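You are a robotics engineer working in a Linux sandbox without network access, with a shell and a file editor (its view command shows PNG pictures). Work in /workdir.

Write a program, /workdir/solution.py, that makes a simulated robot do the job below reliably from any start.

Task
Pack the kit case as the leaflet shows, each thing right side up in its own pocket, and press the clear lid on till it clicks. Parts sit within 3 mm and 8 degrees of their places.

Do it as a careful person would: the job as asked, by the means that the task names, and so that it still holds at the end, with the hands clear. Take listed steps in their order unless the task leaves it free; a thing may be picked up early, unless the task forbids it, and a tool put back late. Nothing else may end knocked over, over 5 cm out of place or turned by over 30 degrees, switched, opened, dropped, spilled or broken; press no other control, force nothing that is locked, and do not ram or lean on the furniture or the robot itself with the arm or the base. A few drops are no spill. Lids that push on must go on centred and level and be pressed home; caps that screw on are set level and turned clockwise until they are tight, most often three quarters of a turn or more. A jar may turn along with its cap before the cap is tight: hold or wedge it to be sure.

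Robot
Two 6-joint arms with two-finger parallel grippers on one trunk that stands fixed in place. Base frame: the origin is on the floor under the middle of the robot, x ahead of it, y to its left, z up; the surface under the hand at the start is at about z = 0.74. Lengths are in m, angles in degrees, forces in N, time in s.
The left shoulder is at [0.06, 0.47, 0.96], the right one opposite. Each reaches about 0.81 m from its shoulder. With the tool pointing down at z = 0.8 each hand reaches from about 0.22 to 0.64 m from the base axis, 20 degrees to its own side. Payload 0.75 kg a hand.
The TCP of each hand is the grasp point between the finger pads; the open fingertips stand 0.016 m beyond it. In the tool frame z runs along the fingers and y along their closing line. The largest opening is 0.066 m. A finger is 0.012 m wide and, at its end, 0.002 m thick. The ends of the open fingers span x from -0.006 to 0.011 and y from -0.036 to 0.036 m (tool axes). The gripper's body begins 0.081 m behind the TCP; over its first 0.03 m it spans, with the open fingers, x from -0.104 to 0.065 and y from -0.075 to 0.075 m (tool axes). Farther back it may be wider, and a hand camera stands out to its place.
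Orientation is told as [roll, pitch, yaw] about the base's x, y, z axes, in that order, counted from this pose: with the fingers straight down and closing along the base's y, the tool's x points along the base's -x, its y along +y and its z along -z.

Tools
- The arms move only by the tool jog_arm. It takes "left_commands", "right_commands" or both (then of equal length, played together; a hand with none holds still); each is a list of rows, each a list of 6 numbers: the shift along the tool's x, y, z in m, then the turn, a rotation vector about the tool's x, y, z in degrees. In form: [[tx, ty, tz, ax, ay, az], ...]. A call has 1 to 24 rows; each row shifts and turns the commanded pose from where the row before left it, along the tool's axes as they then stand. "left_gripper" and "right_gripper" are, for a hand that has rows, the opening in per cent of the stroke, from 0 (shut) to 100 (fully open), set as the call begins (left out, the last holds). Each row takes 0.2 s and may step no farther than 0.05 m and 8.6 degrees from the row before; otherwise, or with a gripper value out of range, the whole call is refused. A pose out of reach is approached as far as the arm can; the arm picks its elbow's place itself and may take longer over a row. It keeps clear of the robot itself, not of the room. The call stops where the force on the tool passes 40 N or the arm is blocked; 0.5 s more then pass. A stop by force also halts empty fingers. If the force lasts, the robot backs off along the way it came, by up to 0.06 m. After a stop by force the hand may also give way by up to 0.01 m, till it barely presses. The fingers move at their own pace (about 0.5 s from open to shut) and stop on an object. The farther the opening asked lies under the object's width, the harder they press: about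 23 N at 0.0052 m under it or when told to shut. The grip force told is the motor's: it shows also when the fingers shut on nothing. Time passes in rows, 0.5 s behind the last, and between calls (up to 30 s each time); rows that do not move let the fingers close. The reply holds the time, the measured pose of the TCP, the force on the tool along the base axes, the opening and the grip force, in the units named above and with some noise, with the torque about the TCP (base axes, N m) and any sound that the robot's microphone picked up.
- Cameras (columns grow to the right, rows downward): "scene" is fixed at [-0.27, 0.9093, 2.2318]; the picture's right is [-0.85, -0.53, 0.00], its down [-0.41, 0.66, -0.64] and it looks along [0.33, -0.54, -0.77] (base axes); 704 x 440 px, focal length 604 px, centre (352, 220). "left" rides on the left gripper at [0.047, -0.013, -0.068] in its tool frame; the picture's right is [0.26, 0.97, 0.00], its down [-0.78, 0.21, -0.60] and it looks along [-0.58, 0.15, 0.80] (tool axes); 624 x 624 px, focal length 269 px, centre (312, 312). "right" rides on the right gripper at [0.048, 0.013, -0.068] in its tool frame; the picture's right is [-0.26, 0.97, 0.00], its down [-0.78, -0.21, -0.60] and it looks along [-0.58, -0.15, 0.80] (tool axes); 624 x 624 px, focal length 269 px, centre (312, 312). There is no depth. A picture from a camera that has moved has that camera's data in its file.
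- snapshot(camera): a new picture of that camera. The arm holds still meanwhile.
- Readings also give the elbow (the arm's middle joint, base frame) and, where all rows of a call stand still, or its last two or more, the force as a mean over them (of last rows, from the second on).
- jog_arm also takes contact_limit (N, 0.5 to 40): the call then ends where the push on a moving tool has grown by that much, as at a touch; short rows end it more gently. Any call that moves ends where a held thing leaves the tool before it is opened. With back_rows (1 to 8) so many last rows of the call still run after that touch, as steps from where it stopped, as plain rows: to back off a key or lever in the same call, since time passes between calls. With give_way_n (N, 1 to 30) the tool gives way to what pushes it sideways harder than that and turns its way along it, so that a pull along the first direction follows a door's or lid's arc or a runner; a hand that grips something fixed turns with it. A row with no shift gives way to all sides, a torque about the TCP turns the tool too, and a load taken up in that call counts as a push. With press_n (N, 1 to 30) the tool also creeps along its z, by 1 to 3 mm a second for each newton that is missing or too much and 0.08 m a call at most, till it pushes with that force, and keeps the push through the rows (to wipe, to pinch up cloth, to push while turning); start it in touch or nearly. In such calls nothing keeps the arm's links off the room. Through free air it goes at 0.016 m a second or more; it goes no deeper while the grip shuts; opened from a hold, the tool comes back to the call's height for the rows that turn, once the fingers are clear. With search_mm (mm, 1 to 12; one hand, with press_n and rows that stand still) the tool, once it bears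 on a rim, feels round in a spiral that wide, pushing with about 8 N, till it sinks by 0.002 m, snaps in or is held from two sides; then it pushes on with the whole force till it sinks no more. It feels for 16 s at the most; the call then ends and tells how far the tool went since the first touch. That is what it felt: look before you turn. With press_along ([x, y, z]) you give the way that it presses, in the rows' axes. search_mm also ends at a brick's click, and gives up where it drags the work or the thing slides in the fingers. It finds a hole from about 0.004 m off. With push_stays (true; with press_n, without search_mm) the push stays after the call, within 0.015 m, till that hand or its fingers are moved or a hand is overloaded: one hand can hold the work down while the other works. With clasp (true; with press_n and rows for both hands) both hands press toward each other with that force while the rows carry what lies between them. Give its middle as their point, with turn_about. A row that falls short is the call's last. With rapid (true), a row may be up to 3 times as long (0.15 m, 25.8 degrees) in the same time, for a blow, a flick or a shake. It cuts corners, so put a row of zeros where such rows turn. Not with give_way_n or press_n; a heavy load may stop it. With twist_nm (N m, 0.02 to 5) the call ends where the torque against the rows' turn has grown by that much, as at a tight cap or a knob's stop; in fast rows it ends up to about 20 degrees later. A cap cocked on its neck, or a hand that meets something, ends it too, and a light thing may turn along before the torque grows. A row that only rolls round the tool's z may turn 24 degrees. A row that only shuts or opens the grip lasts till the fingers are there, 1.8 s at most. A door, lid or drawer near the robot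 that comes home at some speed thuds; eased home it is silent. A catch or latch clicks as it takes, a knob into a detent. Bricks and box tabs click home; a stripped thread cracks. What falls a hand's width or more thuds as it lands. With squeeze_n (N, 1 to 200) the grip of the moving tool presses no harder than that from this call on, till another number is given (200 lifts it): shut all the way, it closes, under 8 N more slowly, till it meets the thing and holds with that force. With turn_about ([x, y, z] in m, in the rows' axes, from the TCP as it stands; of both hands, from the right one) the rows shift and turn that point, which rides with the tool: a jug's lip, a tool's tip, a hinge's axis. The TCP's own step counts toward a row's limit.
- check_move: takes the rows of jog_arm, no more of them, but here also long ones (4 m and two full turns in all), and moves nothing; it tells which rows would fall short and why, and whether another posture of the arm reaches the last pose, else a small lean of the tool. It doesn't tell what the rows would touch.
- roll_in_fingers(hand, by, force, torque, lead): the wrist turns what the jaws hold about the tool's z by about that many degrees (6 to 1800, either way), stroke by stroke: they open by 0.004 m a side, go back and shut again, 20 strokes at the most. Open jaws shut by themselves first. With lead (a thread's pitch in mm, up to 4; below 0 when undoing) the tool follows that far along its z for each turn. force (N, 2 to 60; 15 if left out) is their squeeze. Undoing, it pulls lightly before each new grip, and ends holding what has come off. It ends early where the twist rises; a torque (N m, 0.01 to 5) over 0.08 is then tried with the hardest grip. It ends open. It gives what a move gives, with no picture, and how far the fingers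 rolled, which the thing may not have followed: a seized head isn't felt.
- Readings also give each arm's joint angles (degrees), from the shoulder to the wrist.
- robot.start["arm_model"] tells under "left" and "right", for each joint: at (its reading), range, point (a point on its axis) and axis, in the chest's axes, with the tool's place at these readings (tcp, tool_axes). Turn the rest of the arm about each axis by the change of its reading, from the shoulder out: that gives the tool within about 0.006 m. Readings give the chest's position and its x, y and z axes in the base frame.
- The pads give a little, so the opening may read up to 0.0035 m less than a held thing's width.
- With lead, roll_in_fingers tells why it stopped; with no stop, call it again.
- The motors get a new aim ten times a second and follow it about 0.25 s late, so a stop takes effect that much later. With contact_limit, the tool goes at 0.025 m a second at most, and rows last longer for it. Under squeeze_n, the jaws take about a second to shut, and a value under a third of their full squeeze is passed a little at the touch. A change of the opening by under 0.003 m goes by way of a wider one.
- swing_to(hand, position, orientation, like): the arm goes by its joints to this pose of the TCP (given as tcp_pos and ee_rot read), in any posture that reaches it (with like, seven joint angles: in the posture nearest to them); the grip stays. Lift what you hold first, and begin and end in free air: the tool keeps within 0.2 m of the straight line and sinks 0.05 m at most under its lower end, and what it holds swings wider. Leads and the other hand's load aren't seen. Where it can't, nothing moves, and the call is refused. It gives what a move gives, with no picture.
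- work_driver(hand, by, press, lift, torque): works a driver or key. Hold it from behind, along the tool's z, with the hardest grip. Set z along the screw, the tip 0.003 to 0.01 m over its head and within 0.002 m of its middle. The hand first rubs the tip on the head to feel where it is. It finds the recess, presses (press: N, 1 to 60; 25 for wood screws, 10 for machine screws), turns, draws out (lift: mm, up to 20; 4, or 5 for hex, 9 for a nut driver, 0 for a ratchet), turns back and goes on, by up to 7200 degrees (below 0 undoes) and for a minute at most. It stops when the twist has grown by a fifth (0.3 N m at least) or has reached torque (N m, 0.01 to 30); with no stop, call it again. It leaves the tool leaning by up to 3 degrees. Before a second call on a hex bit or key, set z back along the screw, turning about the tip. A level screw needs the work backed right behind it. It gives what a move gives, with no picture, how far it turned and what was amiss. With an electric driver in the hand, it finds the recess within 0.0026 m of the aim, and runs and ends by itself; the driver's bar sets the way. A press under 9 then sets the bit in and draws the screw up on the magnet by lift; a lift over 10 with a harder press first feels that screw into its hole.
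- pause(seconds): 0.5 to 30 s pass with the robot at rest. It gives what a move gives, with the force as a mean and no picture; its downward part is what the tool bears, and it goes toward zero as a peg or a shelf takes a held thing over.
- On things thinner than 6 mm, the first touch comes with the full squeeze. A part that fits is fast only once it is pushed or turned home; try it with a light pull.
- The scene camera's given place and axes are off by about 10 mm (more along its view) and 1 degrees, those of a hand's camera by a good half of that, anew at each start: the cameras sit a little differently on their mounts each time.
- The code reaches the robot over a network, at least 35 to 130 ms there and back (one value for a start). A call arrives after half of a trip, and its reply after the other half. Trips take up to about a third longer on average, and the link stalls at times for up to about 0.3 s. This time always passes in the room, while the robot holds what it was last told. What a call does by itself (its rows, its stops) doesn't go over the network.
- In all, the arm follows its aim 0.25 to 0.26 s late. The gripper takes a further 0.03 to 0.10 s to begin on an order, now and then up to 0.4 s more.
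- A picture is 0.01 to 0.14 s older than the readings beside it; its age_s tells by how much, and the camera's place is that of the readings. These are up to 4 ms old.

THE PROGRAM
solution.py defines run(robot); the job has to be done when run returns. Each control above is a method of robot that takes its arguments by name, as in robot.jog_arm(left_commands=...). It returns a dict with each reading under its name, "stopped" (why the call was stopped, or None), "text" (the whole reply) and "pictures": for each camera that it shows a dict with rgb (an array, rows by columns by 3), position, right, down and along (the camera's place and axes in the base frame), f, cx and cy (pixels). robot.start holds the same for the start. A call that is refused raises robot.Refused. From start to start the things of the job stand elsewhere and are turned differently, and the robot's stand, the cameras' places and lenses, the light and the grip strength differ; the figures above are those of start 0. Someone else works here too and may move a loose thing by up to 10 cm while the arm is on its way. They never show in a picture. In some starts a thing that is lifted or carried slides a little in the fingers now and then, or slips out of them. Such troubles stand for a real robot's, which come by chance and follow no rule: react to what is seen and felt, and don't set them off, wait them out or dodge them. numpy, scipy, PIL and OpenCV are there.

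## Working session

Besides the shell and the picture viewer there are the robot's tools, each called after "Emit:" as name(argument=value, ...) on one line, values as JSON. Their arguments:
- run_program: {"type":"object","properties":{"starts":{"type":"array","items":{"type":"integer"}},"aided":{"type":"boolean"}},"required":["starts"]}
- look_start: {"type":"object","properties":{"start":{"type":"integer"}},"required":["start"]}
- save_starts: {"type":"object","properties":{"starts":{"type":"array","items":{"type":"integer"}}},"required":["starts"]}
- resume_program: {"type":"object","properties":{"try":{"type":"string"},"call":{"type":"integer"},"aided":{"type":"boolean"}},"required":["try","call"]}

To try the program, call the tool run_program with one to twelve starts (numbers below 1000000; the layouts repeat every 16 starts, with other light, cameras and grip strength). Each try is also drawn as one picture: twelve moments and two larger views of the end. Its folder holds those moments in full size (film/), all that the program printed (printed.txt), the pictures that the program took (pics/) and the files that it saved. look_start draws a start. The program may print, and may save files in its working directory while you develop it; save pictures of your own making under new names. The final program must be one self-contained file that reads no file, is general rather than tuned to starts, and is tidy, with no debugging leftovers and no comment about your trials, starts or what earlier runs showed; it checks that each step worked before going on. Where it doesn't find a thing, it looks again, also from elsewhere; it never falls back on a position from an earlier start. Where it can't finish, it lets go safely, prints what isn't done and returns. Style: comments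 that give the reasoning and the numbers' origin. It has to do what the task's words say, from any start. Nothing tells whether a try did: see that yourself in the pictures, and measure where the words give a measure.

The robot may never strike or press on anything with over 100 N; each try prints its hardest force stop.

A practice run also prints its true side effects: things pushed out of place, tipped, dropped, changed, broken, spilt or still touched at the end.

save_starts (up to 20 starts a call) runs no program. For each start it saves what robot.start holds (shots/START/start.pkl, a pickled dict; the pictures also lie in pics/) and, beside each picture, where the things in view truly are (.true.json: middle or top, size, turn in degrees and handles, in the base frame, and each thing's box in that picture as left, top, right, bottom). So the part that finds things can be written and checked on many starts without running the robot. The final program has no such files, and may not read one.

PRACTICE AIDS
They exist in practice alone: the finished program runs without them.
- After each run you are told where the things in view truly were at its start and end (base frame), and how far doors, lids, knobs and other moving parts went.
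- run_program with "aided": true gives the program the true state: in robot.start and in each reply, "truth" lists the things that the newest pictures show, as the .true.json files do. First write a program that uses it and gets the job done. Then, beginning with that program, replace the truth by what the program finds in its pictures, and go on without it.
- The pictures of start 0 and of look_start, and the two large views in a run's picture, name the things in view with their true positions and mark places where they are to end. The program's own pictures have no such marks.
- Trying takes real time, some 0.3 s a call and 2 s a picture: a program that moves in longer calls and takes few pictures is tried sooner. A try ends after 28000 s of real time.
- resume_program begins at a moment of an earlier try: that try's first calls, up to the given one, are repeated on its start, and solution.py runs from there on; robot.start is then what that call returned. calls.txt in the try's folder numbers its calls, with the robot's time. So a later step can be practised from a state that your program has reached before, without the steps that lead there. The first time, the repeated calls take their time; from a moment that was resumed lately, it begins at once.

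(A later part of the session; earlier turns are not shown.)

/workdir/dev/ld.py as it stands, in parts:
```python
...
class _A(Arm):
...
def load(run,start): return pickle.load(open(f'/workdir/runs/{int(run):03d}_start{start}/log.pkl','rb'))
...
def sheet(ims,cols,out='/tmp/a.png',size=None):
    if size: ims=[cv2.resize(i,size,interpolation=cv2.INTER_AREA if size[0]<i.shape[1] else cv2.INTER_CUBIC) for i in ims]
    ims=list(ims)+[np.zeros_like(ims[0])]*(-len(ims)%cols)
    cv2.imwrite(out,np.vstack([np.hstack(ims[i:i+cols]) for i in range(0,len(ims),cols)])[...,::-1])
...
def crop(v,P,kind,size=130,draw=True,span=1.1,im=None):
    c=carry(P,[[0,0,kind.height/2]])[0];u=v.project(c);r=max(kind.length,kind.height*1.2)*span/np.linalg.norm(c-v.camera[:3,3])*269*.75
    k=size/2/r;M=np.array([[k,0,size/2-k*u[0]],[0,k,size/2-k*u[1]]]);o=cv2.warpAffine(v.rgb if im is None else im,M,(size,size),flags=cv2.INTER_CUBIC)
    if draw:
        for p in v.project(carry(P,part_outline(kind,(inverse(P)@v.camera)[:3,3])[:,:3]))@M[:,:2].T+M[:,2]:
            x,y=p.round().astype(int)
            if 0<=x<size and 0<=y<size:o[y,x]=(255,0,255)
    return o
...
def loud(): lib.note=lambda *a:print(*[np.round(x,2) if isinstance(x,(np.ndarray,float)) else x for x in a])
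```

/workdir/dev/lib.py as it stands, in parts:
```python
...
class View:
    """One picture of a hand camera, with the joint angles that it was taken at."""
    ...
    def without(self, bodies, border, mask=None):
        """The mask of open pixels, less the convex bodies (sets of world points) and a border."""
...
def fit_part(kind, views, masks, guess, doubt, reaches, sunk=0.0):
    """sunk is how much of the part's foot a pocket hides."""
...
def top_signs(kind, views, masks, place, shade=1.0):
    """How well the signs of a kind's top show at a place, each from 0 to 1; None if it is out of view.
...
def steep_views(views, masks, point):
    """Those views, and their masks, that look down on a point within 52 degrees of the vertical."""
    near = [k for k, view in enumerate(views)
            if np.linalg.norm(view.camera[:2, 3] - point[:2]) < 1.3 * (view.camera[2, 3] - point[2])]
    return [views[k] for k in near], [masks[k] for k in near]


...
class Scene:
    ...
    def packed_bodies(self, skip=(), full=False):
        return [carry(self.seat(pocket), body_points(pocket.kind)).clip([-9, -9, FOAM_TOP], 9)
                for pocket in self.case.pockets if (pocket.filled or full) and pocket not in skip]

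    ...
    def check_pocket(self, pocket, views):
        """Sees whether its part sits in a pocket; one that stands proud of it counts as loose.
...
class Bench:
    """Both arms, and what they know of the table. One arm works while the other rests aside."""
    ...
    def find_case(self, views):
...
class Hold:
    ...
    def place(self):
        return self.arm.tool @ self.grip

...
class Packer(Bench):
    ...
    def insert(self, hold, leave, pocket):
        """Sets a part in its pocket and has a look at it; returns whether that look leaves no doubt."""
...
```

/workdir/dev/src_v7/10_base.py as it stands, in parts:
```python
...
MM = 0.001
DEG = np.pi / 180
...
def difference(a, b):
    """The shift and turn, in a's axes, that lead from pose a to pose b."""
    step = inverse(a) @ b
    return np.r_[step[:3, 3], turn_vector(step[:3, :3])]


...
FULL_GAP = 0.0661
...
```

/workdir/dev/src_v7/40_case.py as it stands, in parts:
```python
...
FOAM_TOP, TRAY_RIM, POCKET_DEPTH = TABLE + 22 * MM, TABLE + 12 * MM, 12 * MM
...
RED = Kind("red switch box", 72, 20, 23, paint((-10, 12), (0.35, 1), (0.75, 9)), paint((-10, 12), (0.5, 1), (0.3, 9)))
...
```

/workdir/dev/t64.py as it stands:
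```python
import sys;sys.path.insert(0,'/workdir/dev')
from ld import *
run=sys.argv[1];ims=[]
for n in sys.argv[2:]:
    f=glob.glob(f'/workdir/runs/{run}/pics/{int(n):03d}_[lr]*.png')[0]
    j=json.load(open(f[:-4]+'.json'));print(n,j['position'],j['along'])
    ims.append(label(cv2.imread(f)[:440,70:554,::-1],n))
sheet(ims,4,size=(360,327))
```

```bash
cd /workdir && cat dev/src/30_view.py dev/src/55_fallen.py
```

```text
# ---------------------------------------------------------------- pictures

def sample(image, pixels):
    """Values of an image at an array of (column, row) places of two or more dimensions."""
    flat = np.ascontiguousarray(pixels, np.float32).reshape(pixels.shape[0], -1, 2)
    values = cv2.remap(image, flat, None, cv2.INTER_LINEAR, borderValue=0)
    return values.reshape(pixels.shape[:-1] + image.shape[2:])


def turned_cells(yaw, cell, size):
    """Where the cells of a square template lie in a frame that is turned by yaw about its middle."""
    return np.dstack([(np.indices((size, size)).T - (size - 1) / 2) * cell, np.zeros((size, size))]) @ about_z(yaw)


class View:
    """One picture of a hand camera, with the joint angles that it was taken at."""

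    def __init__(self, arm, picture, gap):
        self.arm = arm
        self.joints = backward(arm.side, read_camera(picture) @ inverse(arm.read_mount))
        self.rgb = picture["rgb"]
        self.focal = picture["f"]
        self.centre = np.array([picture["cx"], picture["cy"]]) - 0.5  # pixel middles count from 0
        self.gap, self._paints = gap, {}
        self.update()

    def update(self):
        """Takes over the arm's latest calibration, and marks what the fingers hide."""
        self.tool, self.camera = self.arm.true_pose(self.joints), self.arm.camera_pose(self.joints)
        self.open = self.without([carry(self.tool, finger_corners(self.gap, sign)) for sign in (-1, 1)], 6,
                                 np.pad(np.ones(np.subtract(self.rgb.shape[:2], 6), np.uint8), 3))

    def project(self, points):
        """Pixels of world points; those behind the camera land far outside the picture."""
        local = (points - self.camera[:3, 3]) @ self.camera[:3, :3]
        return local[..., :2] / np.maximum(local[..., 2:], 0.004) * self.focal + self.centre

    def without(self, bodies, border, mask=None):
        """The mask of open pixels, less the convex bodies (sets of world points) and a border."""
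        mask = (self.open if mask is None else mask).copy()
        for points in bodies:
            ahead = (points - self.camera[:3, 3]) @ self.camera[:3, 2] > 0.004
            if ahead.sum() > 2:
                hull = cv2.convexHull(np.clip(self.project(points[ahead]), -5000, 5000).round().astype(np.int32))
                cv2.fillConvexPoly(mask, hull, 0)
                cv2.polylines(mask, [hull], True, 0, 2 * border + 1)
        return mask

    def painted(self, paint):
        """1 where the picture has that paint, else 0."""
        if paint not in self._paints:
            balanced = cv2.GaussianBlur(self.rgb * (MAT_TINT / self.arm.mat_colour).astype(np.float32), (3, 3), 0.6)
            hue, saturation, value = cv2.split(cv2.cvtColor(balanced, cv2.COLOR_RGB2HSV))
            self._paints[paint] = np.any([((hue - h0) % 360 <= h1 - h0) & (saturation >= s0) & (saturation <= s1)
                                          & (value >= v0) & (value <= v1) for (h0, h1), (s0, s1), (v0, v1) in paint], 0)
        return self._paints[paint].astype(np.float32)

    def pick(self, image, points, mask):
        """The image's values at those world points that the mask leaves open."""
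        pixels = self.project(points)[None]
        return sample(image, pixels)[sample(mask, pixels) > 0]

    def from_above(self, image, corner, size, cell, height):
        """The image as it lies on a level plane: columns run along x and rows along y from corner."""
        lens = np.array([[self.focal, 0, self.centre[0]], [0, self.focal, self.centre[1]], [0, 0, 1]])
        plane = np.c_[[cell, 0, 0], [0, cell, 0], np.r_[corner, height] - self.camera[:3, 3]]
        mapping = lens @ self.camera[:3, :3].T @ plane
        out = cv2.warpPerspective(image, mapping, size, flags=cv2.INTER_LINEAR | cv2.WARP_INVERSE_MAP)
        ahead = np.add.outer(mapping[2, 1] * np.arange(size[1]), mapping[2, 0] * np.arange(size[0])) + mapping[2, 2]
        out[ahead < 0.02] = 0
        return out


def look(arm):
    return View(arm, arm.robot.snapshot(camera=arm.side)["pictures"][arm.side], arm.gap)


# ---------------------------------------------------------------- fitting outlines to edges
# An outline is an array with a row for each point: its place and tangent in the thing's own frame,
# and +1 or -1 where the right or left of the tangent (seen from above) must be the brighter, else 0.

COARSE, FINE = (9, 7, 5, 4, 3, 2, 2), (4, 3, 2, 2)  # search widths (pixels) from a rough and from a good guess


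def circle(radius, z, count=32, centre=(0, 0), sign=0):
    angle = np.arange(count) * 2 * np.pi / count
    c, s, one = np.cos(angle), np.sin(angle), np.ones(count)
    return np.c_[centre[0] + radius * c, centre[1] + radius * s, z * one, -s, c, 0 * one, sign * one]


def segment(start, end, count, sign=0):
    """Points along a straight edge, clear of its two corners."""
    start, run = np.asarray(start, float), np.subtract(end, start)
    places = start + np.outer((np.arange(count) + 1) / (count + 1), run)
    return np.c_[places, np.tile(np.r_[run / np.linalg.norm(run), sign], (count, 1))]


def corners(length, width, z, centre=(0, 0)):
    return np.array([(centre[0] + a * length / 2, centre[1] + b * width / 2, z)
                     for a, b in ((1, -1), (1, 1), (-1, 1), (-1, -1))])


def rectangle(length, width, z, spacing, centre=(0, 0), sign=0):
    points = corners(length, width, z, centre)
    return np.vstack([segment(a, b, max(3, int(np.linalg.norm(b - a) / spacing)), sign)
                      for a, b in zip(points, np.roll(points, -1, 0))])


def moved(place, outline):
    return np.c_[carry(place, outline[:, :3]), outline[:, 3:6] @ place[:3, :3].T, outline[:, 6]]


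def find_edges(view, mask, place, outline, reach):
    """Looks reach pixels to either side of each outline point for the best edge.

    Returns for the points in open view: their world places, the image normals, the edges'
    offsets in pixels and their contrast as a share of the brightness there.
    """
    points, tangents = carry(place, outline[:, :3]), outline[:, 3:6] @ place[:3, :3].T
    pixels = view.project(points)
    along = view.project(points + 0.1 * MM * tangents) - pixels
    along /= np.linalg.norm(along, axis=1, keepdims=True) + 1e-12
    normals = np.c_[-along[:, 1], along[:, 0]]
    seen = sample(mask, pixels[:, None] + normals[:, None] * np.array([-2, 0, 2])[:, None]).min(1) > 0
    points, pixels, along, normals, signs = (a[seen] for a in (points, pixels, along, normals, outline[:, 6]))
    if not seen.any():
        return points, normals, np.zeros(0), np.zeros(0)
    steps = np.arange(-reach - 2, reach + 2.01, 0.5)
    line = pixels[:, None] + normals[:, None] * steps[:, None]
    profile = sum(sample(view.rgb, line + k * along[:, None]).astype(float) for k in (-1, 0, 1)) / 3
    rise = profile[:, 4:] + profile[:, 3:-1] - profile[:, 1:-3] - profile[:, :-4]
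    step = np.where(signs[:, None] == 0, np.sqrt((rise ** 2).mean(2)), signs[:, None] * rise.mean(2)) / 2
    step = np.maximum(step, 0) * (sample(mask, line[:, 2:-2]) > 0)
    steps = steps[2:-2]
    peak = (step[:, 1:-1] >= step[:, :-2]) & (step[:, 1:-1] > step[:, 2:])
    best = (step[:, 1:-1] * peak * np.exp(-0.5 * (steps[1:-1] / reach) ** 2)).argmax(1) + 1
    rows = np.arange(len(best))
    before, top, after = (step[rows, best + k] for k in (-1, 0, 1))
    offsets = steps[best] + 0.25 * (after - before) / np.maximum(2 * top - before - after, 1e-6)
    contrast = top * peak[rows, best - 1] / (profile[rows, best + 2].mean(1) + 25)
    return points, normals, np.clip(offsets, -reach - 1, reach + 1), contrast


class Fit:
    """Moves a thing's pose until its outline lies on the edges in one or more views.

    outline_from(eye) gives the outline as seen from a place in the thing's frame. doubt holds the
    expected error of the first guess, three shifts and three turns in the thing's axes; 0 holds
    one fast. reaches are the search widths in pixels, from coarse to fine.
    """

    def __init__(self, views, masks, outline_from, guess, doubt, reaches, least_contrast=0.06):
        self.place = guess
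        prior = 1 / np.maximum(doubt, 1e-7) ** 2
        for reach in reaches:
            slopes, offsets, contrast = self._measure(views, masks, outline_from, reach)
            clear = np.clip(contrast / least_contrast - 1, 0, 1)
            so_far, move = difference(guess, self.place), np.zeros(6)
            noise = max(0.4, reach / 4)
            for spread in (2, 1.4, 1, 1):  # ever less patience with edges that belong to other things
                weights = clear / (1 + ((offsets - slopes @ move) / (spread * noise)) ** 2) ** 2 / noise ** 2
                self.information = slopes.T @ (slopes * weights[:, None])
                move = np.linalg.solve(self.information + np.diag(prior),
                                       slopes.T @ (weights * offsets) - prior * so_far)
            self.place = self.place @ small_move(move)
        self.seen = len(offsets)
        misses = np.abs(offsets - slopes @ move)[contrast > least_contrast]
        self.hits = int((misses < 1.0).sum())
        self.closeness = np.exp(-(misses / 0.8) ** 2).sum() / max(self.seen, 1)
        self.share = self.hits / max(self.seen, 1)

    def _measure(self, views, masks, outline_from, reach):
        found = []
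        for view, mask in zip(views, masks):
            outline = outline_from((inverse(self.place) @ view.camera)[:3, 3])
            points, normals, offsets, contrast = find_edges(view, mask, self.place, outline, reach)
            local = (points - view.camera[:3, 3]) @ view.camera[:3, :3]
            pull = np.c_[normals, -(normals * local[:, :2]).sum(1) / local[:, 2]] * view.focal / local[:, 2:]
            pull = pull @ view.camera[:3, :3].T @ self.place[:3, :3]
            found.append((np.c_[pull, np.cross(carry(inverse(self.place), points), pull)], offsets, contrast))
        return (np.concatenate(column) for column in zip(*found))


# ---------------------------------------------------------------- parts that have fallen
# One that slips out of the fingers may come to lie on any face, on the table or on the case.

def stances(kind):
    """The turns that put a part on each of its faces; the first leaves it upright."""
    count = 1 if kind in (BALL, LID) else 3 if kind.round else 4
    return turn(np.array([(0, 0, 0), (0, 90, 0), (0, 180, 0), (90, 0, 0)][:count]) * DEG)


def round_middle(kind, middle, rotation):
    """A part's pose, given where its middle is."""
    return pose(middle, rotation) @ pose([0, 0, -kind.height / 2])


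def middle_of(kind, place):
    return (place @ pose([0, 0, kind.height / 2]))[:3, 3]


def leads(kind, views, traces, likely, count):
    """The points on which the views' traces of a part agree best, weighted by a map of where it is likely."""
    heights = TABLE + np.arange(0.01, 0.07, 0.008)  # a part may lie on the lid
    masks, blobs = [view.open for view in views], []
    for height in heights:
        chart, _ = mosaic(views, masks, traces, height)
        near, far = (cv2.GaussianBlur(chart, (0, 0), size / MAP_CELL)
                     for size in (kind.sizes.min() / 3, kind.sizes.max() / 1.5))
        blobs.append((near - far) * likely)
    best, level = np.max(blobs, 0), np.argmax(blobs, 0)
    return [np.r_[from_cells(column, row), heights[level[row, column]]]
            for row, column in peaks(best, count, 0.04) if best[row, column] > 0.03]


def edge_charts(view):
    """For each of 8 directions, one under the other: 1 on edges that face that way, fading over 3.5 pixels."""
    light = cv2.GaussianBlur(np.log(view.rgb / 25 + 1) * 100, (0, 0), 1).astype(np.uint8)
    edges = cv2.Canny(light, 12, 24, L2gradient=True) * view.open > 0
    rise = cv2.Sobel(light, cv2.CV_32F, 1, 0) + 1j * cv2.Sobel(light, cv2.CV_32F, 0, 1)
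    doubled = np.angle((rise ** 2).sum(2))  # an edge faces both ways
    apart = [cv2.distanceTransform((~edges | (np.cos(doubled - k * np.pi / 4) < 0.7)).astype(np.uint8), cv2.DIST_L2, 3)
             for k in range(8)]
    return np.exp(-(np.vstack(apart) / 3.5) ** 2)


def attitudes(kind):
    """Turns of a part, close enough together for an edge fit to find the true one but for which end is up."""
    if kind.round:
        return [about_z(yaw) @ about_y(lean) for lean in np.arange(0, 1 if kind is BALL else 91, 22.5) * DEG
                for yaw in np.linspace(0, 2 * np.pi, 1 + int(28 * np.sin(lean)), endpoint=False)]
    rests = [(roll, 0, 0) for roll in range(0, 180, 30)] + [(0, 90, 0)]  # on a pocket's lip it may lie rolled anyhow
    rests = turn(np.array(rests[:1] if kind is HANDLE else rests) * DEG)
    return [about_z(yaw * DEG) @ rest for rest in rests for yaw in range(0, 180, 10)]


def cover(kind, views, traces, places):
    """For each pose, 1 where the traces fill as much of a part as even one of mixed colours does."""
    inside = carry(places, 0.7 * body_points(kind)[::3 if kind.round else 1] + [0, 0, 0.15 * kind.height])
    shares = [sample(trace, view.project(inside)).mean(1) for view, trace in zip(views, traces)]
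    return np.minimum(np.mean(shares, 0) / 0.25, 1)


def rough_poses(kind, views, traces, lead, across, up):
    """Tries each attitude so far (mm) about a point; returns poses whose outlines lie on edges, the best first."""
    charts, found = [edge_charts(view) for view in views], []
    shifts = grid(*[np.arange(-across, across, 2.5)] * 2, np.arange(-up, up + 1, 4))
    for attitude in attitudes(kind):
        place, scores = round_middle(kind, lead, attitude), 0
        for view, chart in zip(views, charts):
            outline = moved(place, part_outline(kind, (inverse(place) @ view.camera)[:3, 3])[::3])
            along = view.project(outline[:, :3] + MM * outline[:, 3:6]) - view.project(outline[:, :3])
            facing = np.round(np.arctan2(along[:, 0], -along[:, 1]) * 8 / np.pi) % 8
            pixels = view.project(outline[:, :3] + shifts[:, None]).clip(0, len(view.open) - 1)
            scores += sample(chart, pixels + np.outer(facing, [0, len(view.open)])).mean(1)
        scores *= cover(kind, views, traces, pose(shifts) @ place)
        found.append((scores.max(), pose(shifts[scores.argmax()]) @ place))
    return [place for _, place in sorted(found, key=lambda entry: -entry[0])]


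def search_fallen(kind, views, traces, lead):
    """The pose of a part that lies anyhow about a point, from close views of it; else None.

    Edges give its place and attitude, but hardly which end is up: the top's paint tells that.
    """
    masks = [view.open for view in views]
    doubt = np.r_[[8 * MM] * 3, [12 * DEG * (kind is not BALL)] * 2, 12 * DEG * (not kind.round)]

    def merit(fit):
        return fit.closeness * cover(kind, views, traces, fit.place[None])[0]

    def merit_with_top(fit):
        signs = top_signs(kind, views, masks, fit.place, shade=0.3)  # so dim is a face that looks sideways
        return merit(fit) * (0.85 if signs is None else 0.7 + 0.3 * min(signs[::2][-1] / 0.7, 1))

    places = rough_poses(kind, views, traces, lead, kind.sizes.max() / 2 / MM, 12)[:10]
    fits = [fit_part(kind, views, masks, place, doubt, reaches) for place in places for reaches in (FINE, COARSE)]
    rolls = turn(np.outer([0] if kind is BALL else range(0, 360, 180 if kind.round else 90), [DEG, 0, 0]))
    places = [round_middle(kind, middle_of(kind, fit.place), fit.place[:3, :3] @ roll)
              for fit in sorted(fits, key=merit)[-4:] for roll in rolls]
    best = max((fit_part(kind, views, masks, place, doubt, FINE) for place in places), key=merit_with_top)
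    note('   fallen', kind.name, [view.index for view in views], lead / MM, middle_of(kind, best.place) / MM, 'lean', lean_of(best.place) / DEG, 'close', best.closeness, 'top', np.array(top_signs(kind, views, masks, best.place, shade=0.3) or []), 'merit', merit_with_top(best), 'other', max([merit_with_top(f) for f in fits if f.place[:3, 2] @ best.place[:3, 2] < 0.5] + [0]))  # dev
    return best.place if merit_with_top(best) > 0.45 else None  # a part scores 0.5 or more, clutter 0.35 at most


def search_fallen_lid(views, lead):
    """The pose of the lid whose handle is about a point; else None. On the packed parts it lies aslant.

    Its colours are no help, as all that is under it shows through.
    """
    masks, doubt = [view.open for view in views], np.r_[[5 * MM] * 3, [6 * DEG] * 3]
    handles = rough_poses(HANDLE, views, [view.painted(HANDLE.top) for view in views], lead, 60, 24)[:3]
    leans = turn(grid(range(-24, 25, 6), range(-16, 17, 8), 0) / MM * DEG)
    foot = pose([0, 0, -LID_HEIGHT - HANDLE.height / 2])
    places = [pose(middle_of(HANDLE, place), place[:3, :3] @ lean) @ foot for place in handles for lean in leans]
    best = max((Fit(views, masks, lid_outline, place, doubt, (14,) + COARSE) for place in places),
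               key=lambda fit: fit.hits)
    note('   fallen lid', [view.index for view in views], lead / MM, np.array([middle_of(HANDLE, h) for h in handles]) / MM, best.place[:3, 3] / MM, 'lean', lean_of(best.place) / DEG, 'yaw', yaw_of(best.place) / DEG, best.hits, best.share)  # dev
    return best.place if best.hits > 100 and best.share > 0.4 else None
```

```bash
cd /workdir && cat > dev/t72.py <<'E'
import sys;sys.path.insert(0,'/workdir/dev')
from ld import *
def raw_views(rundir,nums,L):
    out=[]
    for n in nums:
        f=glob.glob(f'/workdir/runs/{rundir}/pics/{int(n):03d}_[lr]*.png')[0];side='left' if 'left' in f.split('/')[-1] else 'right'
        j=json.load(open(f[:-4]+'.json'));j['rgb']=np.ascontiguousarray(cv2.imread(f)[...,::-1])
        a=_A(side,[d['mount'] for d in L['views'] if d['side']==side][0],L['errors'][side]);a.mat_colour=L['mat'][side]
        v=View(a,j,FULL_GAP);v.index=n;out.append(v)
    return out
if __name__=='__main__':
  L=load(45,2011);loud()
  S=[[605,607,609,611,613,615,617,619,622,624,626,629,631,633,635,637],[678,680,682,684,686,688,690,692,695,697,699,701,703,705,707,709],[757,759,761,763,765,767,769,771,774,776,778,780,782,784,786,788]]
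  ims=[]
  for nums in S:
    V=raw_views('039_start2011',nums,L)
    b=Bench.__new__(Bench);b.scene=sc=Scene();sc.case.place=L['views'][-1]['state']['case'];sc.leaflet=L['leaflet']
    for p in sc.case.pockets:p.tried=p.filled=True
    b.find_case(V);print(sc.case.place[:3,3])
    for pocket in sc.case.pockets[:3]:
        kind,seat=pocket.kind,sc.seat(pocket)
        shown=steep_views(V,[v.without(sc.packed_bodies([pocket]),1) for v in V],seat[:3,3])
        seated=fit_part(kind,*shown,seat,[MM,MM,MM,DEG,DEG,DEG],(3,2,2),POCKET_DEPTH)
        print(kind.name,[v.index for v in shown[0]],seated.share,seated.closeness,top_signs(kind,*shown,seated.place),difference(seat,seated.place)*[1e3,1e3,1e3,57,57,57])
        if kind is RED: ims+=[crop(v,seated.place,kind,260) for v in shown[0]]
        sc.check_pocket(pocket,V)
  sheet(ims,5)
E
python dev/t72.py; grep -n "RED\|BROWN\|BLUE" dev/src/10_base.py dev/src/40_case.py; grep "pocket \|check" runs/045_start2011/notes.txt
```

```text
dev/src/40_case.py:49:RED = Kind("red switch box", 72, 20, 23, paint((-10, 12), (0.35, 1), (0.75, 9)), paint((-10, 12), (0.5, 1), (0.3, 9)))
dev/src/40_case.py:50:BROWN = Kind("brown switch box", 72, 20, 23, paint((13, 33), (0.2, 0.7), (0.45, 1.02)),
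dev/src/40_case.py:52:BLUE = Kind("blue switch box", 72, 20, 23, paint((208, 230), (0.45, 1), (0.9, 9)),
dev/src/40_case.py:64:BOXES = (RED, BLUE, BROWN)
dev/src/40_case.py:88:        self.pockets = [Pocket(RED, -85.35, 60.25), Pocket(BROWN, 0, 60.25), Pocket(BLUE, 85.35, 60.25),
   check 45 52 0.98 0.88 [-0.0 -0.2 -0.4] [-0.0 -0.2 -0.4]
   check 52 62 0.94 0.84 [0.3 -0.8 0.1] [0.1 0.2 -0.1]
   check 59 52 0.96 0.92 [0.3 0.4 -0.8] [0.0 -0.3 -0.7]
   pocket cable tin False 0.00 0.00 0.58 0.80 [-0.4 -2.1 -7.4]
   check 86 54 0.89 0.80 [-0.4 0.1 0.8] [-0.3 0.0 0.0]
   check 93 88 0.88 0.77 [0.1 1.1 0.4] [-0.4 0.4 0.0]
   check 104 48 0.73 0.59 [1.1 0.2 -0.2] [-0.0 0.0 0.0]
   check 127 72 0.89 0.83 [0.5 -1.0 -0.1] [0.2 -0.2 -0.0]
   check 134 78 0.94 0.89 [0.3 0.5 1.1] [0.2 0.2 0.6]
   check 142 57 0.96 0.85 [-0.2 0.6 -0.3] [0.0 -0.0 -0.0]
   check 149 58 0.93 0.82 [0.1 -0.7 0.2] [-0.0 -0.1 0.0]
   check 157 86 0.81 0.71 [0.3 0.2 -0.1] [-0.2 -0.3 0.0]
   check 164 86 0.85 0.70 [0.1 0.7 -0.1] [-0.3 -0.3 -0.0]
   check 172 53 0.89 0.85 [-0.8 -0.6 -0.2] [0.1 -0.2 -0.0]
   check 179 42 0.95 0.90 [0.4 -0.2 0.2] [0.1 0.1 0.0]
   check 186 41 0.95 0.90 [-0.4 0.2 0.1] [0.0 -0.1 0.0]
   check 193 39 1.00 0.89 [-0.0 0.0 0.3] [0.1 0.1 0.0]
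   pocket brown switch box True 0.52 0.55 0.52 0.60 [-0.1 3.1 -0.6]Traceback (most recent call last):
  File "/workdir/dev/t72.py", line 16, in <module>
    V=raw_views('039_start2011',nums,L)
  File "/workdir/dev/t72.py", line 8, in raw_views
    a=_A(side,[d['mount'] for d in L['views'] if d['side']==side][0],L['errors'][side]);a.mat_colour=L['mat'][side]
      ^^
NameError: name '_A' is not defined
```

```bash
cd /workdir && sed -i 's/^from ld import \*/from ld import *\nfrom ld import _A/' dev/t72.py && python dev/t72.py; cat dev/src/40_case.py
```

```text
find_case 194 0.46
find_case again 5 231 0.34
[0.72 0.04 0.76]
red switch box [605, 607] 0.13815789473684212 0.11873148942351303 [np.float32(0.0), np.float32(0.0), np.float64(1.0)] [-1.01  0.21  0.47  0.01 -0.32  0.65]
   pocket red switch box False 0.0 0.0 0.12 0.34 [-0.97 -1.15 12.2 ]
brown switch box [605, 615] 0.07142857142857142 0.07006023274427711 None [-0.29  0.16 -0.   -0.04 -0.07  0.05]
blue switch box [605, 622, 633] 0.1037037037037037 0.07767079624723829 [np.float32(0.0), np.float32(0.0), np.float64(0.06719654240916323)] [-0.08  0.01 -0.06 -0.01  0.17 -0.13]
   pocket blue switch box False 0.0 0.0 0.08 0.2 [-1.05 -2.45  4.21]
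find_case 220 0.53
[ 0.4  -0.09  0.76]
red switch box [678, 680, 682, 684, 686, 688, 692, 695, 705] 0.8558558558558559 0.7291407505932839 [np.float32(0.87162787), np.float32(0.0), np.float64(1.0)] [-0.15 -0.81  1.07 -0.    0.47 -0.06]
brown switch box [678, 680, 682, 686, 688, 692, 695, 703, 705] 0.7738693467336684 0.6433462796607285 [np.float32(0.8224785), np.float32(0.0), np.float64(1.0)] [-0.32  0.01  0.16  0.06  0.31  0.28]
blue switch box [678, 680, 686, 688, 692, 703, 705] 0.8984375 0.7774349435485255 [np.float32(0.9402217), np.float32(0.0), np.float64(1.0)] [ 0.33  0.31 -0.61  0.76 -0.73 -0.23]
find_case 190 0.4
find_case again 5 190 0.4
[ 0.39 -0.09  0.76]
red switch box [757, 765, 767, 774, 776, 778, 782, 784, 788] 0.8576923076923076 0.7940228480689182 [np.float32(0.93433857), np.float32(0.0010807292), np.float64(1.0)] [-0.63 -0.21  0.01  0.11  0.37 -0.19]
brown switch box [757, 765, 767, 774, 776, 778, 782, 784, 788] 0.6631205673758865 0.5502677939405396 [np.float32(0.8257477), np.float32(0.004903073), np.float64(1.0)] [-0.68 -0.58  0.36 -0.35 -0.32  0.28]
   pocket brown switch box True 0.54 0.56 0.55 0.61 [-0.83  3.32 -0.35]
blue switch box [765, 767, 774, 776, 778, 782, 784, 788] 0.9207317073170732 0.7318789935051917 [np.float32(0.95842373), np.float32(0.0), np.float64(1.0)] [-0.21  0.74 -1.12  0.86 -0.85 -0.3 ]


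# ---------------------------------------------------------------- the case
# Its frame has the origin in the middle of the foam's top, x along the long side and y toward the
# row of boxes. Sizes (mm) were measured from many calibrated pictures of the empty case.

FOAM, TRAY = (260 * MM, 170 * MM), (268 * MM, 178 * MM)
FOAM_TOP, TRAY_RIM, POCKET_DEPTH = TABLE + 22 * MM, TABLE + 12 * MM, 12 * MM
PLAY = 0.72 * MM  # between a part and its pocket, a side


def paint(hue=(0, 360), saturation=(0, 1), value=(0, 9)):
    """A range of colours in a picture that is balanced by the table's mat, whose value is 1.

    Adding paints gives one that covers them all.
    """
    return ((hue, saturation, value),)


def dimmed(paints, shade):
    """The same paints, down to that share of the light."""
    return tuple((hue, saturation, (low * shade, high)) for hue, saturation, (low, high) in paints)


class Kind:
    """A sort of part: a block of length x width x height (mm), or with no width a round one.

    top is the paint of its top face and flank any other paint that it shows; spot, if any, the paint
    and radius of a patch in the middle of its top. bevel is that of its edges, cap the height of its
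    lid; mark is a circle (radius) or a rectangle (length and width) in the middle of its top.
    """

    def __init__(self, name, length, width, height, top, flank=(), spot=None, bevel=0.5, cap=0.0, mark=()):
        self.name, self.round, self.top, self.paints, self.spot = name, width is None, top, top + flank, spot
        self.length, self.width, self.height = self.sizes = np.array([length, width or length, height]) * MM
        self.bevel, self.cap, self.mark = bevel * MM, cap * MM, np.multiply(mark, MM)

    def outside(self, x, y):
        """How far places in its frame lie outside its outline, seen from above."""
        if self.round:
            return np.hypot(x, y) - self.length / 2
        return np.maximum(np.abs(x) - self.length / 2, np.abs(y) - self.width / 2)


# Each paint is two to three times as wide as the spread of that colour over lights and cameras.
MAT, MAT_TINT = paint((190, 214), (0.15, 0.36), (0.66, 1.3)), np.array([0.76, 0.91, 1.0])
DARK, WHITE = paint(value=(0, 0.56)), paint(saturation=(0, 0.13), value=(1.05, 9))
BRASS = paint((34, 70), (0.2, 1), (0.6, 9)) + paint((34, 140), (0, 0.3), (1.2, 9)) + WHITE  # it mirrors the lamps
RED = Kind("red switch box", 72, 20, 23, paint((-10, 12), (0.35, 1), (0.75, 9)), paint((-10, 12), (0.5, 1), (0.3, 9)))
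BROWN = Kind("brown switch box", 72, 20, 23, paint((13, 33), (0.2, 0.7), (0.45, 1.02)),
             paint((13, 33), (0.3, 0.8), (0.2, 1)))
BLUE = Kind("blue switch box", 72, 20, 23, paint((208, 230), (0.45, 1), (0.9, 9)),
            paint((208, 230), (0.55, 1), (0.3, 9)))
PACK = Kind("controller pack", 40, 26, 23, WHITE, spot=(paint((208, 235), (0.3, 1), (0.4, 1.2)), 5), mark=(16.4, 10.1))
TIN = Kind("cable tin", 50, None, 24, paint((115, 155), (0.22, 1), (0.5, 9)), WHITE, bevel=1.2, cap=8)
SEAT = Kind("ball seat", 44, None, 22, DARK, spot=(DARK, 9), bevel=0.1, mark=(17.9,))
BALL = Kind("ball", 34, None, 34, paint((250, 285), (0.25, 1), (0.4, 9)))
LUBE = Kind("lube pot", 28, None, 28, paint((44, 70), (0.25, 1), (0.95, 9)), WHITE, bevel=1, cap=9)
VIAL = Kind("screw vial", 19, None, 40, paint((13, 38), (0.33, 1), (0.98, 9)), WHITE, bevel=1, cap=9.8)
KNOB = Kind("knob", 22, None, 22, BRASS, paint((34, 70), (0.4, 1), (0.2, 9)), bevel=1, mark=(6.4,),
            spot=(DARK + paint(saturation=(0, 0.35), value=(0, 0.9)), 5))
LEG = Kind("tenting leg", 16, None, 34, DARK, WHITE, bevel=1, cap=3.6)
RING = Kind("spare ring", 42, None, 5, DARK, spot=(MAT, 8))  # not on the leaflet: only to be kept clear of
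BOXES = (RED, BLUE, BROWN)
# Plain colours first: what they explain can no longer be taken for a part of a like colour.
SEARCH_ORDER = BOXES + (PACK, TIN, BALL, SEAT, LUBE, KNOB, VIAL, RING, LEG)


class Pocket:
    def __init__(self, kind, x, y, yaw=0.0):
        self.kind, self.filled = kind, False
        self.tried = False  # whether a part has been brought here
        self.place = level_pose(x * MM, y * MM, 0, yaw)
        self.content = raised(self.place, -POCKET_DEPTH)  # where its part sits within the play

    def outline(self):
        """The pocket's lip in the case's frame: dark inside, bright foam outside."""
        kind = self.kind
        lip = (circle(kind.length / 2 + PLAY, 0, sign=1) if kind.round else
               rectangle(kind.length + 2 * PLAY, kind.width + 2 * PLAY, 0, 4 * MM, sign=1))
        return moved(self.place, lip)


class Case:
    def __init__(self):
        self.place = None
        # In the leaflet's order: its steps 2, 3 and 4.
        self.pockets = [Pocket(RED, -85.35, 60.25), Pocket(BROWN, 0, 60.25), Pocket(BLUE, 85.35, 60.25),
                        Pocket(TIN, 6.0, 0), Pocket(SEAT, -52.2, 0), Pocket(BALL, -102.4, 0),
                        Pocket(PACK, 62.2, 0, 90 * DEG), Pocket(PACK, 104.4, 0, 90 * DEG),
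                        Pocket(LUBE, 106.4, -60.2), Pocket(VIAL, 71.3, -60.2),
                        *(Pocket(KNOB, x, -60.2) for x in (39.15, 7.0)),
                        *(Pocket(LEG, x, -60.2) for x in (-24.1, -52.2, -80.3, -108.4))]

    def outline(self):
        return np.vstack([rectangle(*FOAM, 0, 5 * MM, sign=-1)]
                         + [pocket.outline() for pocket in self.pockets if not pocket.filled])

    def fit(self, view, guess, doubt, reaches):
        outline = self.outline()
        return Fit([view], [view.open], lambda eye: outline, guess, doubt, reaches)

    def _pattern(self, yaw, cell, size):
        """Bright foam, dark empty pockets and dark tray from above, and where the pattern counts."""
        local = turned_cells(yaw, cell, size)
        beyond = (np.abs(local[..., :2]) - np.array(FOAM) / 2).max(2)
        pattern, counts = np.where(beyond < 0, 1, -1).astype(np.float32), beyond < 5 * MM
        for pocket in self.pockets:
            own = carry(inverse(pocket.place), local)
            out = pocket.kind.outside(own[..., 0], own[..., 1])
            pattern[out < 0] = -1
            counts &= (out > 3 * MM) | (not pocket.filled)
        return (pattern - pattern[counts].mean()) * counts

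    def search(self, view):
        """Finds the case anywhere in a view, by its pattern and then by its edges; else None."""
        cell, size, corner = 3 * MM, 113, np.array([0.0, -0.7])
        grey = np.log(view.rgb.mean(2, dtype=np.float32) + 15)
        top = view.from_above(grey, corner, (330, 440), cell, FOAM_TOP)
        seen = view.from_above(view.open.astype(np.float32), corner, (330, 440), cell, FOAM_TOP) > 0.99
        around = cv2.blur(top * seen, (25, 25)) / (cv2.blur(seen.astype(np.float32), (25, 25)) + 1e-3)
        relief = np.clip(top - around, -0.2, 0.2) * seen
        matches = []
        for yaw in np.arange(0, 360, 4) * DEG:
            _, score, _, at = cv2.minMaxLoc(cv2.matchTemplate(relief, self._pattern(yaw, cell, size), cv2.TM_CCORR))
            matches.append((score, *(corner + (np.array(at) + (size - 1) / 2) * cell), yaw))
        fits = [self.fit(view, level_pose(x, y, FOAM_TOP, yaw), ROUGH_CASE, COARSE)
                for _, x, y, yaw in sorted(matches, reverse=True)[:4]]
        best = max(fits, key=lambda fit: fit.hits)
        return best if best.hits > 80 and best.share > 0.6 else None


# The task gives some millimetres and up to 6 degrees for an arm that is not calibrated.
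ROUGH_CASE = np.array([0.015, 0.015, 0.015, 0.08, 0.08, 0.08])
ERROR_SIZES = np.repeat([2 * DEG, 2 * DEG, 5 * MM, 0.5 * DEG, 6 * MM, 0.5 * DEG], 3)


class Calibration:
    """Solves for both arms' errors and the case's place from sightings of the case."""

    def __init__(self, arms):
        self.arms, self.sightings = arms, []

    def add(self, view, fit):
        """Keeps where the case lies from the camera, weighted by how well the picture tells it."""
        floor = np.diag(np.repeat([0.1 * MM, 0.03 * DEG], 3) ** 2)  # the readings' own steadiness
        spread = np.linalg.inv(fit.information + np.diag(1 / ROUGH_CASE ** 2)) + floor
        self.sightings.append((view.arm, view.joints, inverse(view.camera) @ fit.place,
                               np.linalg.cholesky(np.linalg.inv(spread)).T))

    def solve(self, case):
        """Updates the arms and the case. Sound sightings fit within 6 of their sigmas, and the errors within 3."""
        def errors_of(arm, values):
            return values[:18] if arm.side == "left" else values[18:36]

        def misfits(values):
            place = level_pose(*values[36:38], FOAM_TOP, values[38])
            return np.array([weight @ difference(arm.camera_pose(q, errors_of(arm, values)) @ seen, place)
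                             for arm, q, seen, weight in self.sightings])

        start = np.r_[self.arms["left"].errors, self.arms["right"].errors, case.place[:2, 3], yaw_of(case.place)]
        sizes = np.tile(ERROR_SIZES, 2)
        values = least_squares(lambda v: np.r_[misfits(v).ravel(), v[:36] / sizes], start, x_scale=0.01, ftol=1e-4).x
        note('calibration', len(self.sightings), np.sqrt((misfits(values) ** 2).mean(1)).max(), np.abs(values[:36] / np.tile(ERROR_SIZES, 2)).max()) if len(self.sightings) % 8 == 0 else 0  # dev
        if np.sqrt((misfits(values) ** 2).mean(1)).max() > 25 or np.abs(values[:36] / sizes).max() > 6:
            raise Trouble("the views of the case do not agree")
        for arm in self.arms.values():
            arm.errors = errors_of(arm, values)
        case.place = level_pose(*values[36:38], FOAM_TOP, values[38])
```

```bash
cd /workdir && ls runs/*/log.pkl | wc -l; du -sh runs; grep -h "^find_case" runs/0[2-4]*/notes.txt | awk '{print $0}' | sort | awk '/again/{a++; print} !/again/{n++; if($3<0.5) l++} END{print n, l, a}' | tail -40; cat runs/039_start2003/printed.txt; python - <<'E'
import glob,numpy as np
S=[]
for f in glob.glob('/workdir/runs/0[3-4]*/notes.txt'):
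    kind=None
    for l in open(f):
        if ' tilt ' in l and 'cost' in l and not l.startswith(' '): kind=l.split(' left ')[0].split(' right ')[0]
        if l.startswith('   case '):
            w=l.split();S.append((kind,int(w[2]),float(w[3])))
for k in sorted(set(s[0] for s in S)):
    a=np.array([s[1:] for s in S if s[0]==k]);print(k,len(a),'hits',np.percentile(a[:,0],[0,2,10,50]),'share',np.percentile(a[:,1],[0,2,10,50]))
E
```

```text
96
15G	runs
find_case again 0 109 0.05
find_case again 0 126 0.06
find_case again 0 163 0.08
find_case again 0 84 0.04
find_case again 0 93 0.04
find_case again 0 95 0.05
find_case again 1 582 0.73
find_case again 2 165 0.35
find_case again 5 197 0.47
261 9 9
Taking stock again, because the cable tin is not as it was.
Taking stock again, because the case is not where it was.
Taking stock again, because the case is not where it was.
All parts are seen in their pockets, and the lid has clicked.
ball 54 hits [ 78.    79.08 110.6  191.  ] share [0.55   0.5906 0.61   0.76  ]
ball seat 54 hits [104.   116.18 149.2  221.  ] share [0.48   0.5612 0.693  0.79  ]
blue switch box 54 hits [100.   108.76 159.1  196.  ] share [0.54   0.5524 0.653  0.795 ]
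brown switch box 61 hits [145.  174.4 180.  248. ] share [0.79  0.802 0.83  0.9  ]
cable tin 54 hits [138.   146.24 182.   241.  ] share [0.55   0.5796 0.763  0.89  ]
controller pack 113 hits [ 46.    59.48  72.6  133.  ] share [0.49  0.54  0.622 0.81 ]
knob 81 hits [ 21.   36.4  74.  141. ] share [0.46 0.55 0.77 0.91]
lid 28 hits [266.   273.56 293.1  425.5 ] share [0.48   0.4908 0.507  0.6   ]
lube pot 42 hits [ 35.    39.92  58.2  122.5 ] share [0.69   0.6982 0.761  0.915 ]
red switch box 54 hits [116.   119.24 130.3  238.  ] share [0.57   0.7206 0.77   0.83  ]
screw vial 42 hits [ 35.   59.6  72.  114. ] share [0.74  0.781 0.801 0.91 ]
tenting leg 180 hits [16.  23.  36.9 84. ] share [0.35   0.3974 0.599  0.88  ]
```

```bash
cd /workdir && cat > dev/t73.py <<'E'
import glob,json,re,sys
fs=sorted(glob.glob(f'/workdir/runs/{sys.argv[1]}/pics/*_[lr]*.json'),key=lambda f:int(re.findall(r'(\d+)_[lr]',f.split('/')[-1])[0]))
prev=None;out=[]
for f in fs:
    j=json.load(open(f));n=f.split('/')[-1][:-5];out.append((n,j['position']))
# compress: show runs of high views
s=''
for i,(n,p) in enumerate(out):
    hi=p[2]>0.965
    s+=(' '+n.replace('_left','l').replace('_right','r') if not hi else (' ['+n.split('_')[0] if not(i and out[i-1][1][2]>0.965) else '^'))
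print(s)
E
python dev/t73.py 039_start2003; python dev/t73.py 039_start2010;  cat runs/039_start2010/printed.txt
```

```text
 [000^^^^^^^ 023l [025^^ 033l [035^^^^^^^^ 058r [061^^^ 071r [075 077r [080^^^^^^^^^ 105r 107r 109r 111r 114r 116r 124r 128r 131r 133r 135r 138r 141r 146r 150r 153r 155r 157r 161r 163r 169r 173r 177l 181l 183l 185l 193r [198^^^^^^^^^^^^^^^ 236r 239r 241r 243r 245r 251r 255r 258l 260l 263l 265l 273r 275r 277r 279r 281r 283r 289r 293r 297l 300l 302l 304l 307l 314l 319l [321^^^^^^^^^^^^^^^ 356r 358r 360r 363r 365r 372r 375r 377r 379r 381r 383r 385r 393r 397r 399r 401r 403r 405r 407r 417r 421r 424l 426l 428l 430l 438r 441r 443r 445r 447r 455r 459r 462l 464l 466l 468l 475r 479r 481r 483r 485r 487r 492r 496r 499l 502l 504l 508l 516r 520r 522r 524r 526r 528r 535r 539r [541^^^^^^^^^^^^^^^ 575l 577l 579l 581l 583l 591r 593r 595r 597r 599r 602r 607r 611r 614l 617l 619l 621l 629r 632r 634r 637r 639r 644r 648r 651l 653l 655l 658l 665r 669r 671r 673r 675r 681r 685r 688l 692l 694l 697l 705r 708r 710r 712r 714r 716r 722r 727r [730^^^^^^^^^^^^^^^ 765r 768r 770r 773r 775r 779r [785^^^^^^^^^^^^^^^ 820r 824r 826r 828r 831r 835r [841^^^^^^^^^^^^^^^ 876r 878r 880r 882r 885r 891r
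 [000^^^^^^^^^ 027l [030^ 035l [037^^^^^^^^^^ 065r [068 070r [073^^^ 084r [087^^^^^^^ 107r 109r 111r 115r 117r 125r 128r 131r 133r 135r 139r 141r 147r 153r 157r 159r 161r 164r 167r 174r 178r 181r 183r 186r 188r 190r 192r 199r 203r 207l 209l 211l 213l 215l 223l 226l 228l 231l 233l 236l 238l 243l 246l 250r 252r 254r 256r 258r 265r 270r 272r 274r 276r 278r 280r 286r 290r 293l 296l 298l 301l 309r 311r 313r 316r 318r 323r 328r [330^^^^^^^^^^^^^^^ 367r 370r 372r 374r 376r 378r 386r 389r 392r 396r 398r 400r 402r 409r 413r 417l 421l 423l 425l 427l 429l 439l 443l [445^^^^^^^^^^^^^^^ 481l 484l 486l 488l 490l 499l 501l 509l 511l 513l 523l 525l 534l 537l 547l 549l 561l [568^^^^^^^^^^^^^^^ 603l 607l 610l 612l 614l 616l 624l 628l 631r 634r 636r 638r 640r 646r 649r 653l 655l 657l 659l 661l 663l 671l 674l 676l 678l 681l 683l 685l 687l 697l 701l [703^^^^^^^^^^^^^^^ 737r [742^^^^^^^^^^^^^^^ 777r 779r 781r 783r 785r 791r
Taking stock again, because the tenting leg does not go in.
Taking stock again, because the lid is not as it was.
All parts are seen in their pockets, and the lid has clicked.
```

```bash
cd /workdir && python dev/t64.py 039_start2003 770 773 775 779 826 828 831 835 880 882 885 891
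```

```text
770 [0.6029, -0.4211, 0.8731] [0.1392, 0.5979, -0.7894]
773 [0.4432, -0.111, 0.9326] [0.5365, -0.1644, -0.8277]
775 [0.4463, -0.1128, 0.9014] [0.5347, -0.1589, -0.83]
779 [0.4047, -0.3463, 0.9003] [0.5406, -0.1634, -0.8253]
826 [0.4057, -0.346, 0.8764] [0.544, -0.1726, -0.8212]
828 [0.4432, -0.1117, 0.936] [0.5364, -0.1658, -0.8275]
831 [0.4469, -0.1113, 0.9021] [0.5329, -0.1687, -0.8292]
835 [0.4363, -0.3448, 0.9012] [0.537, -0.1668, -0.8269]
880 [0.4349, -0.3452, 0.876] [0.5455, -0.1665, -0.8214]
882 [0.4431, -0.1133, 0.9311] [0.5357, -0.1661, -0.8279]
885 [0.4454, -0.1112, 0.9026] [0.5378, -0.1656, -0.8266]
891 [0.4461, -0.1112, 0.8906] [0.5292, -0.173, -0.8307]
```

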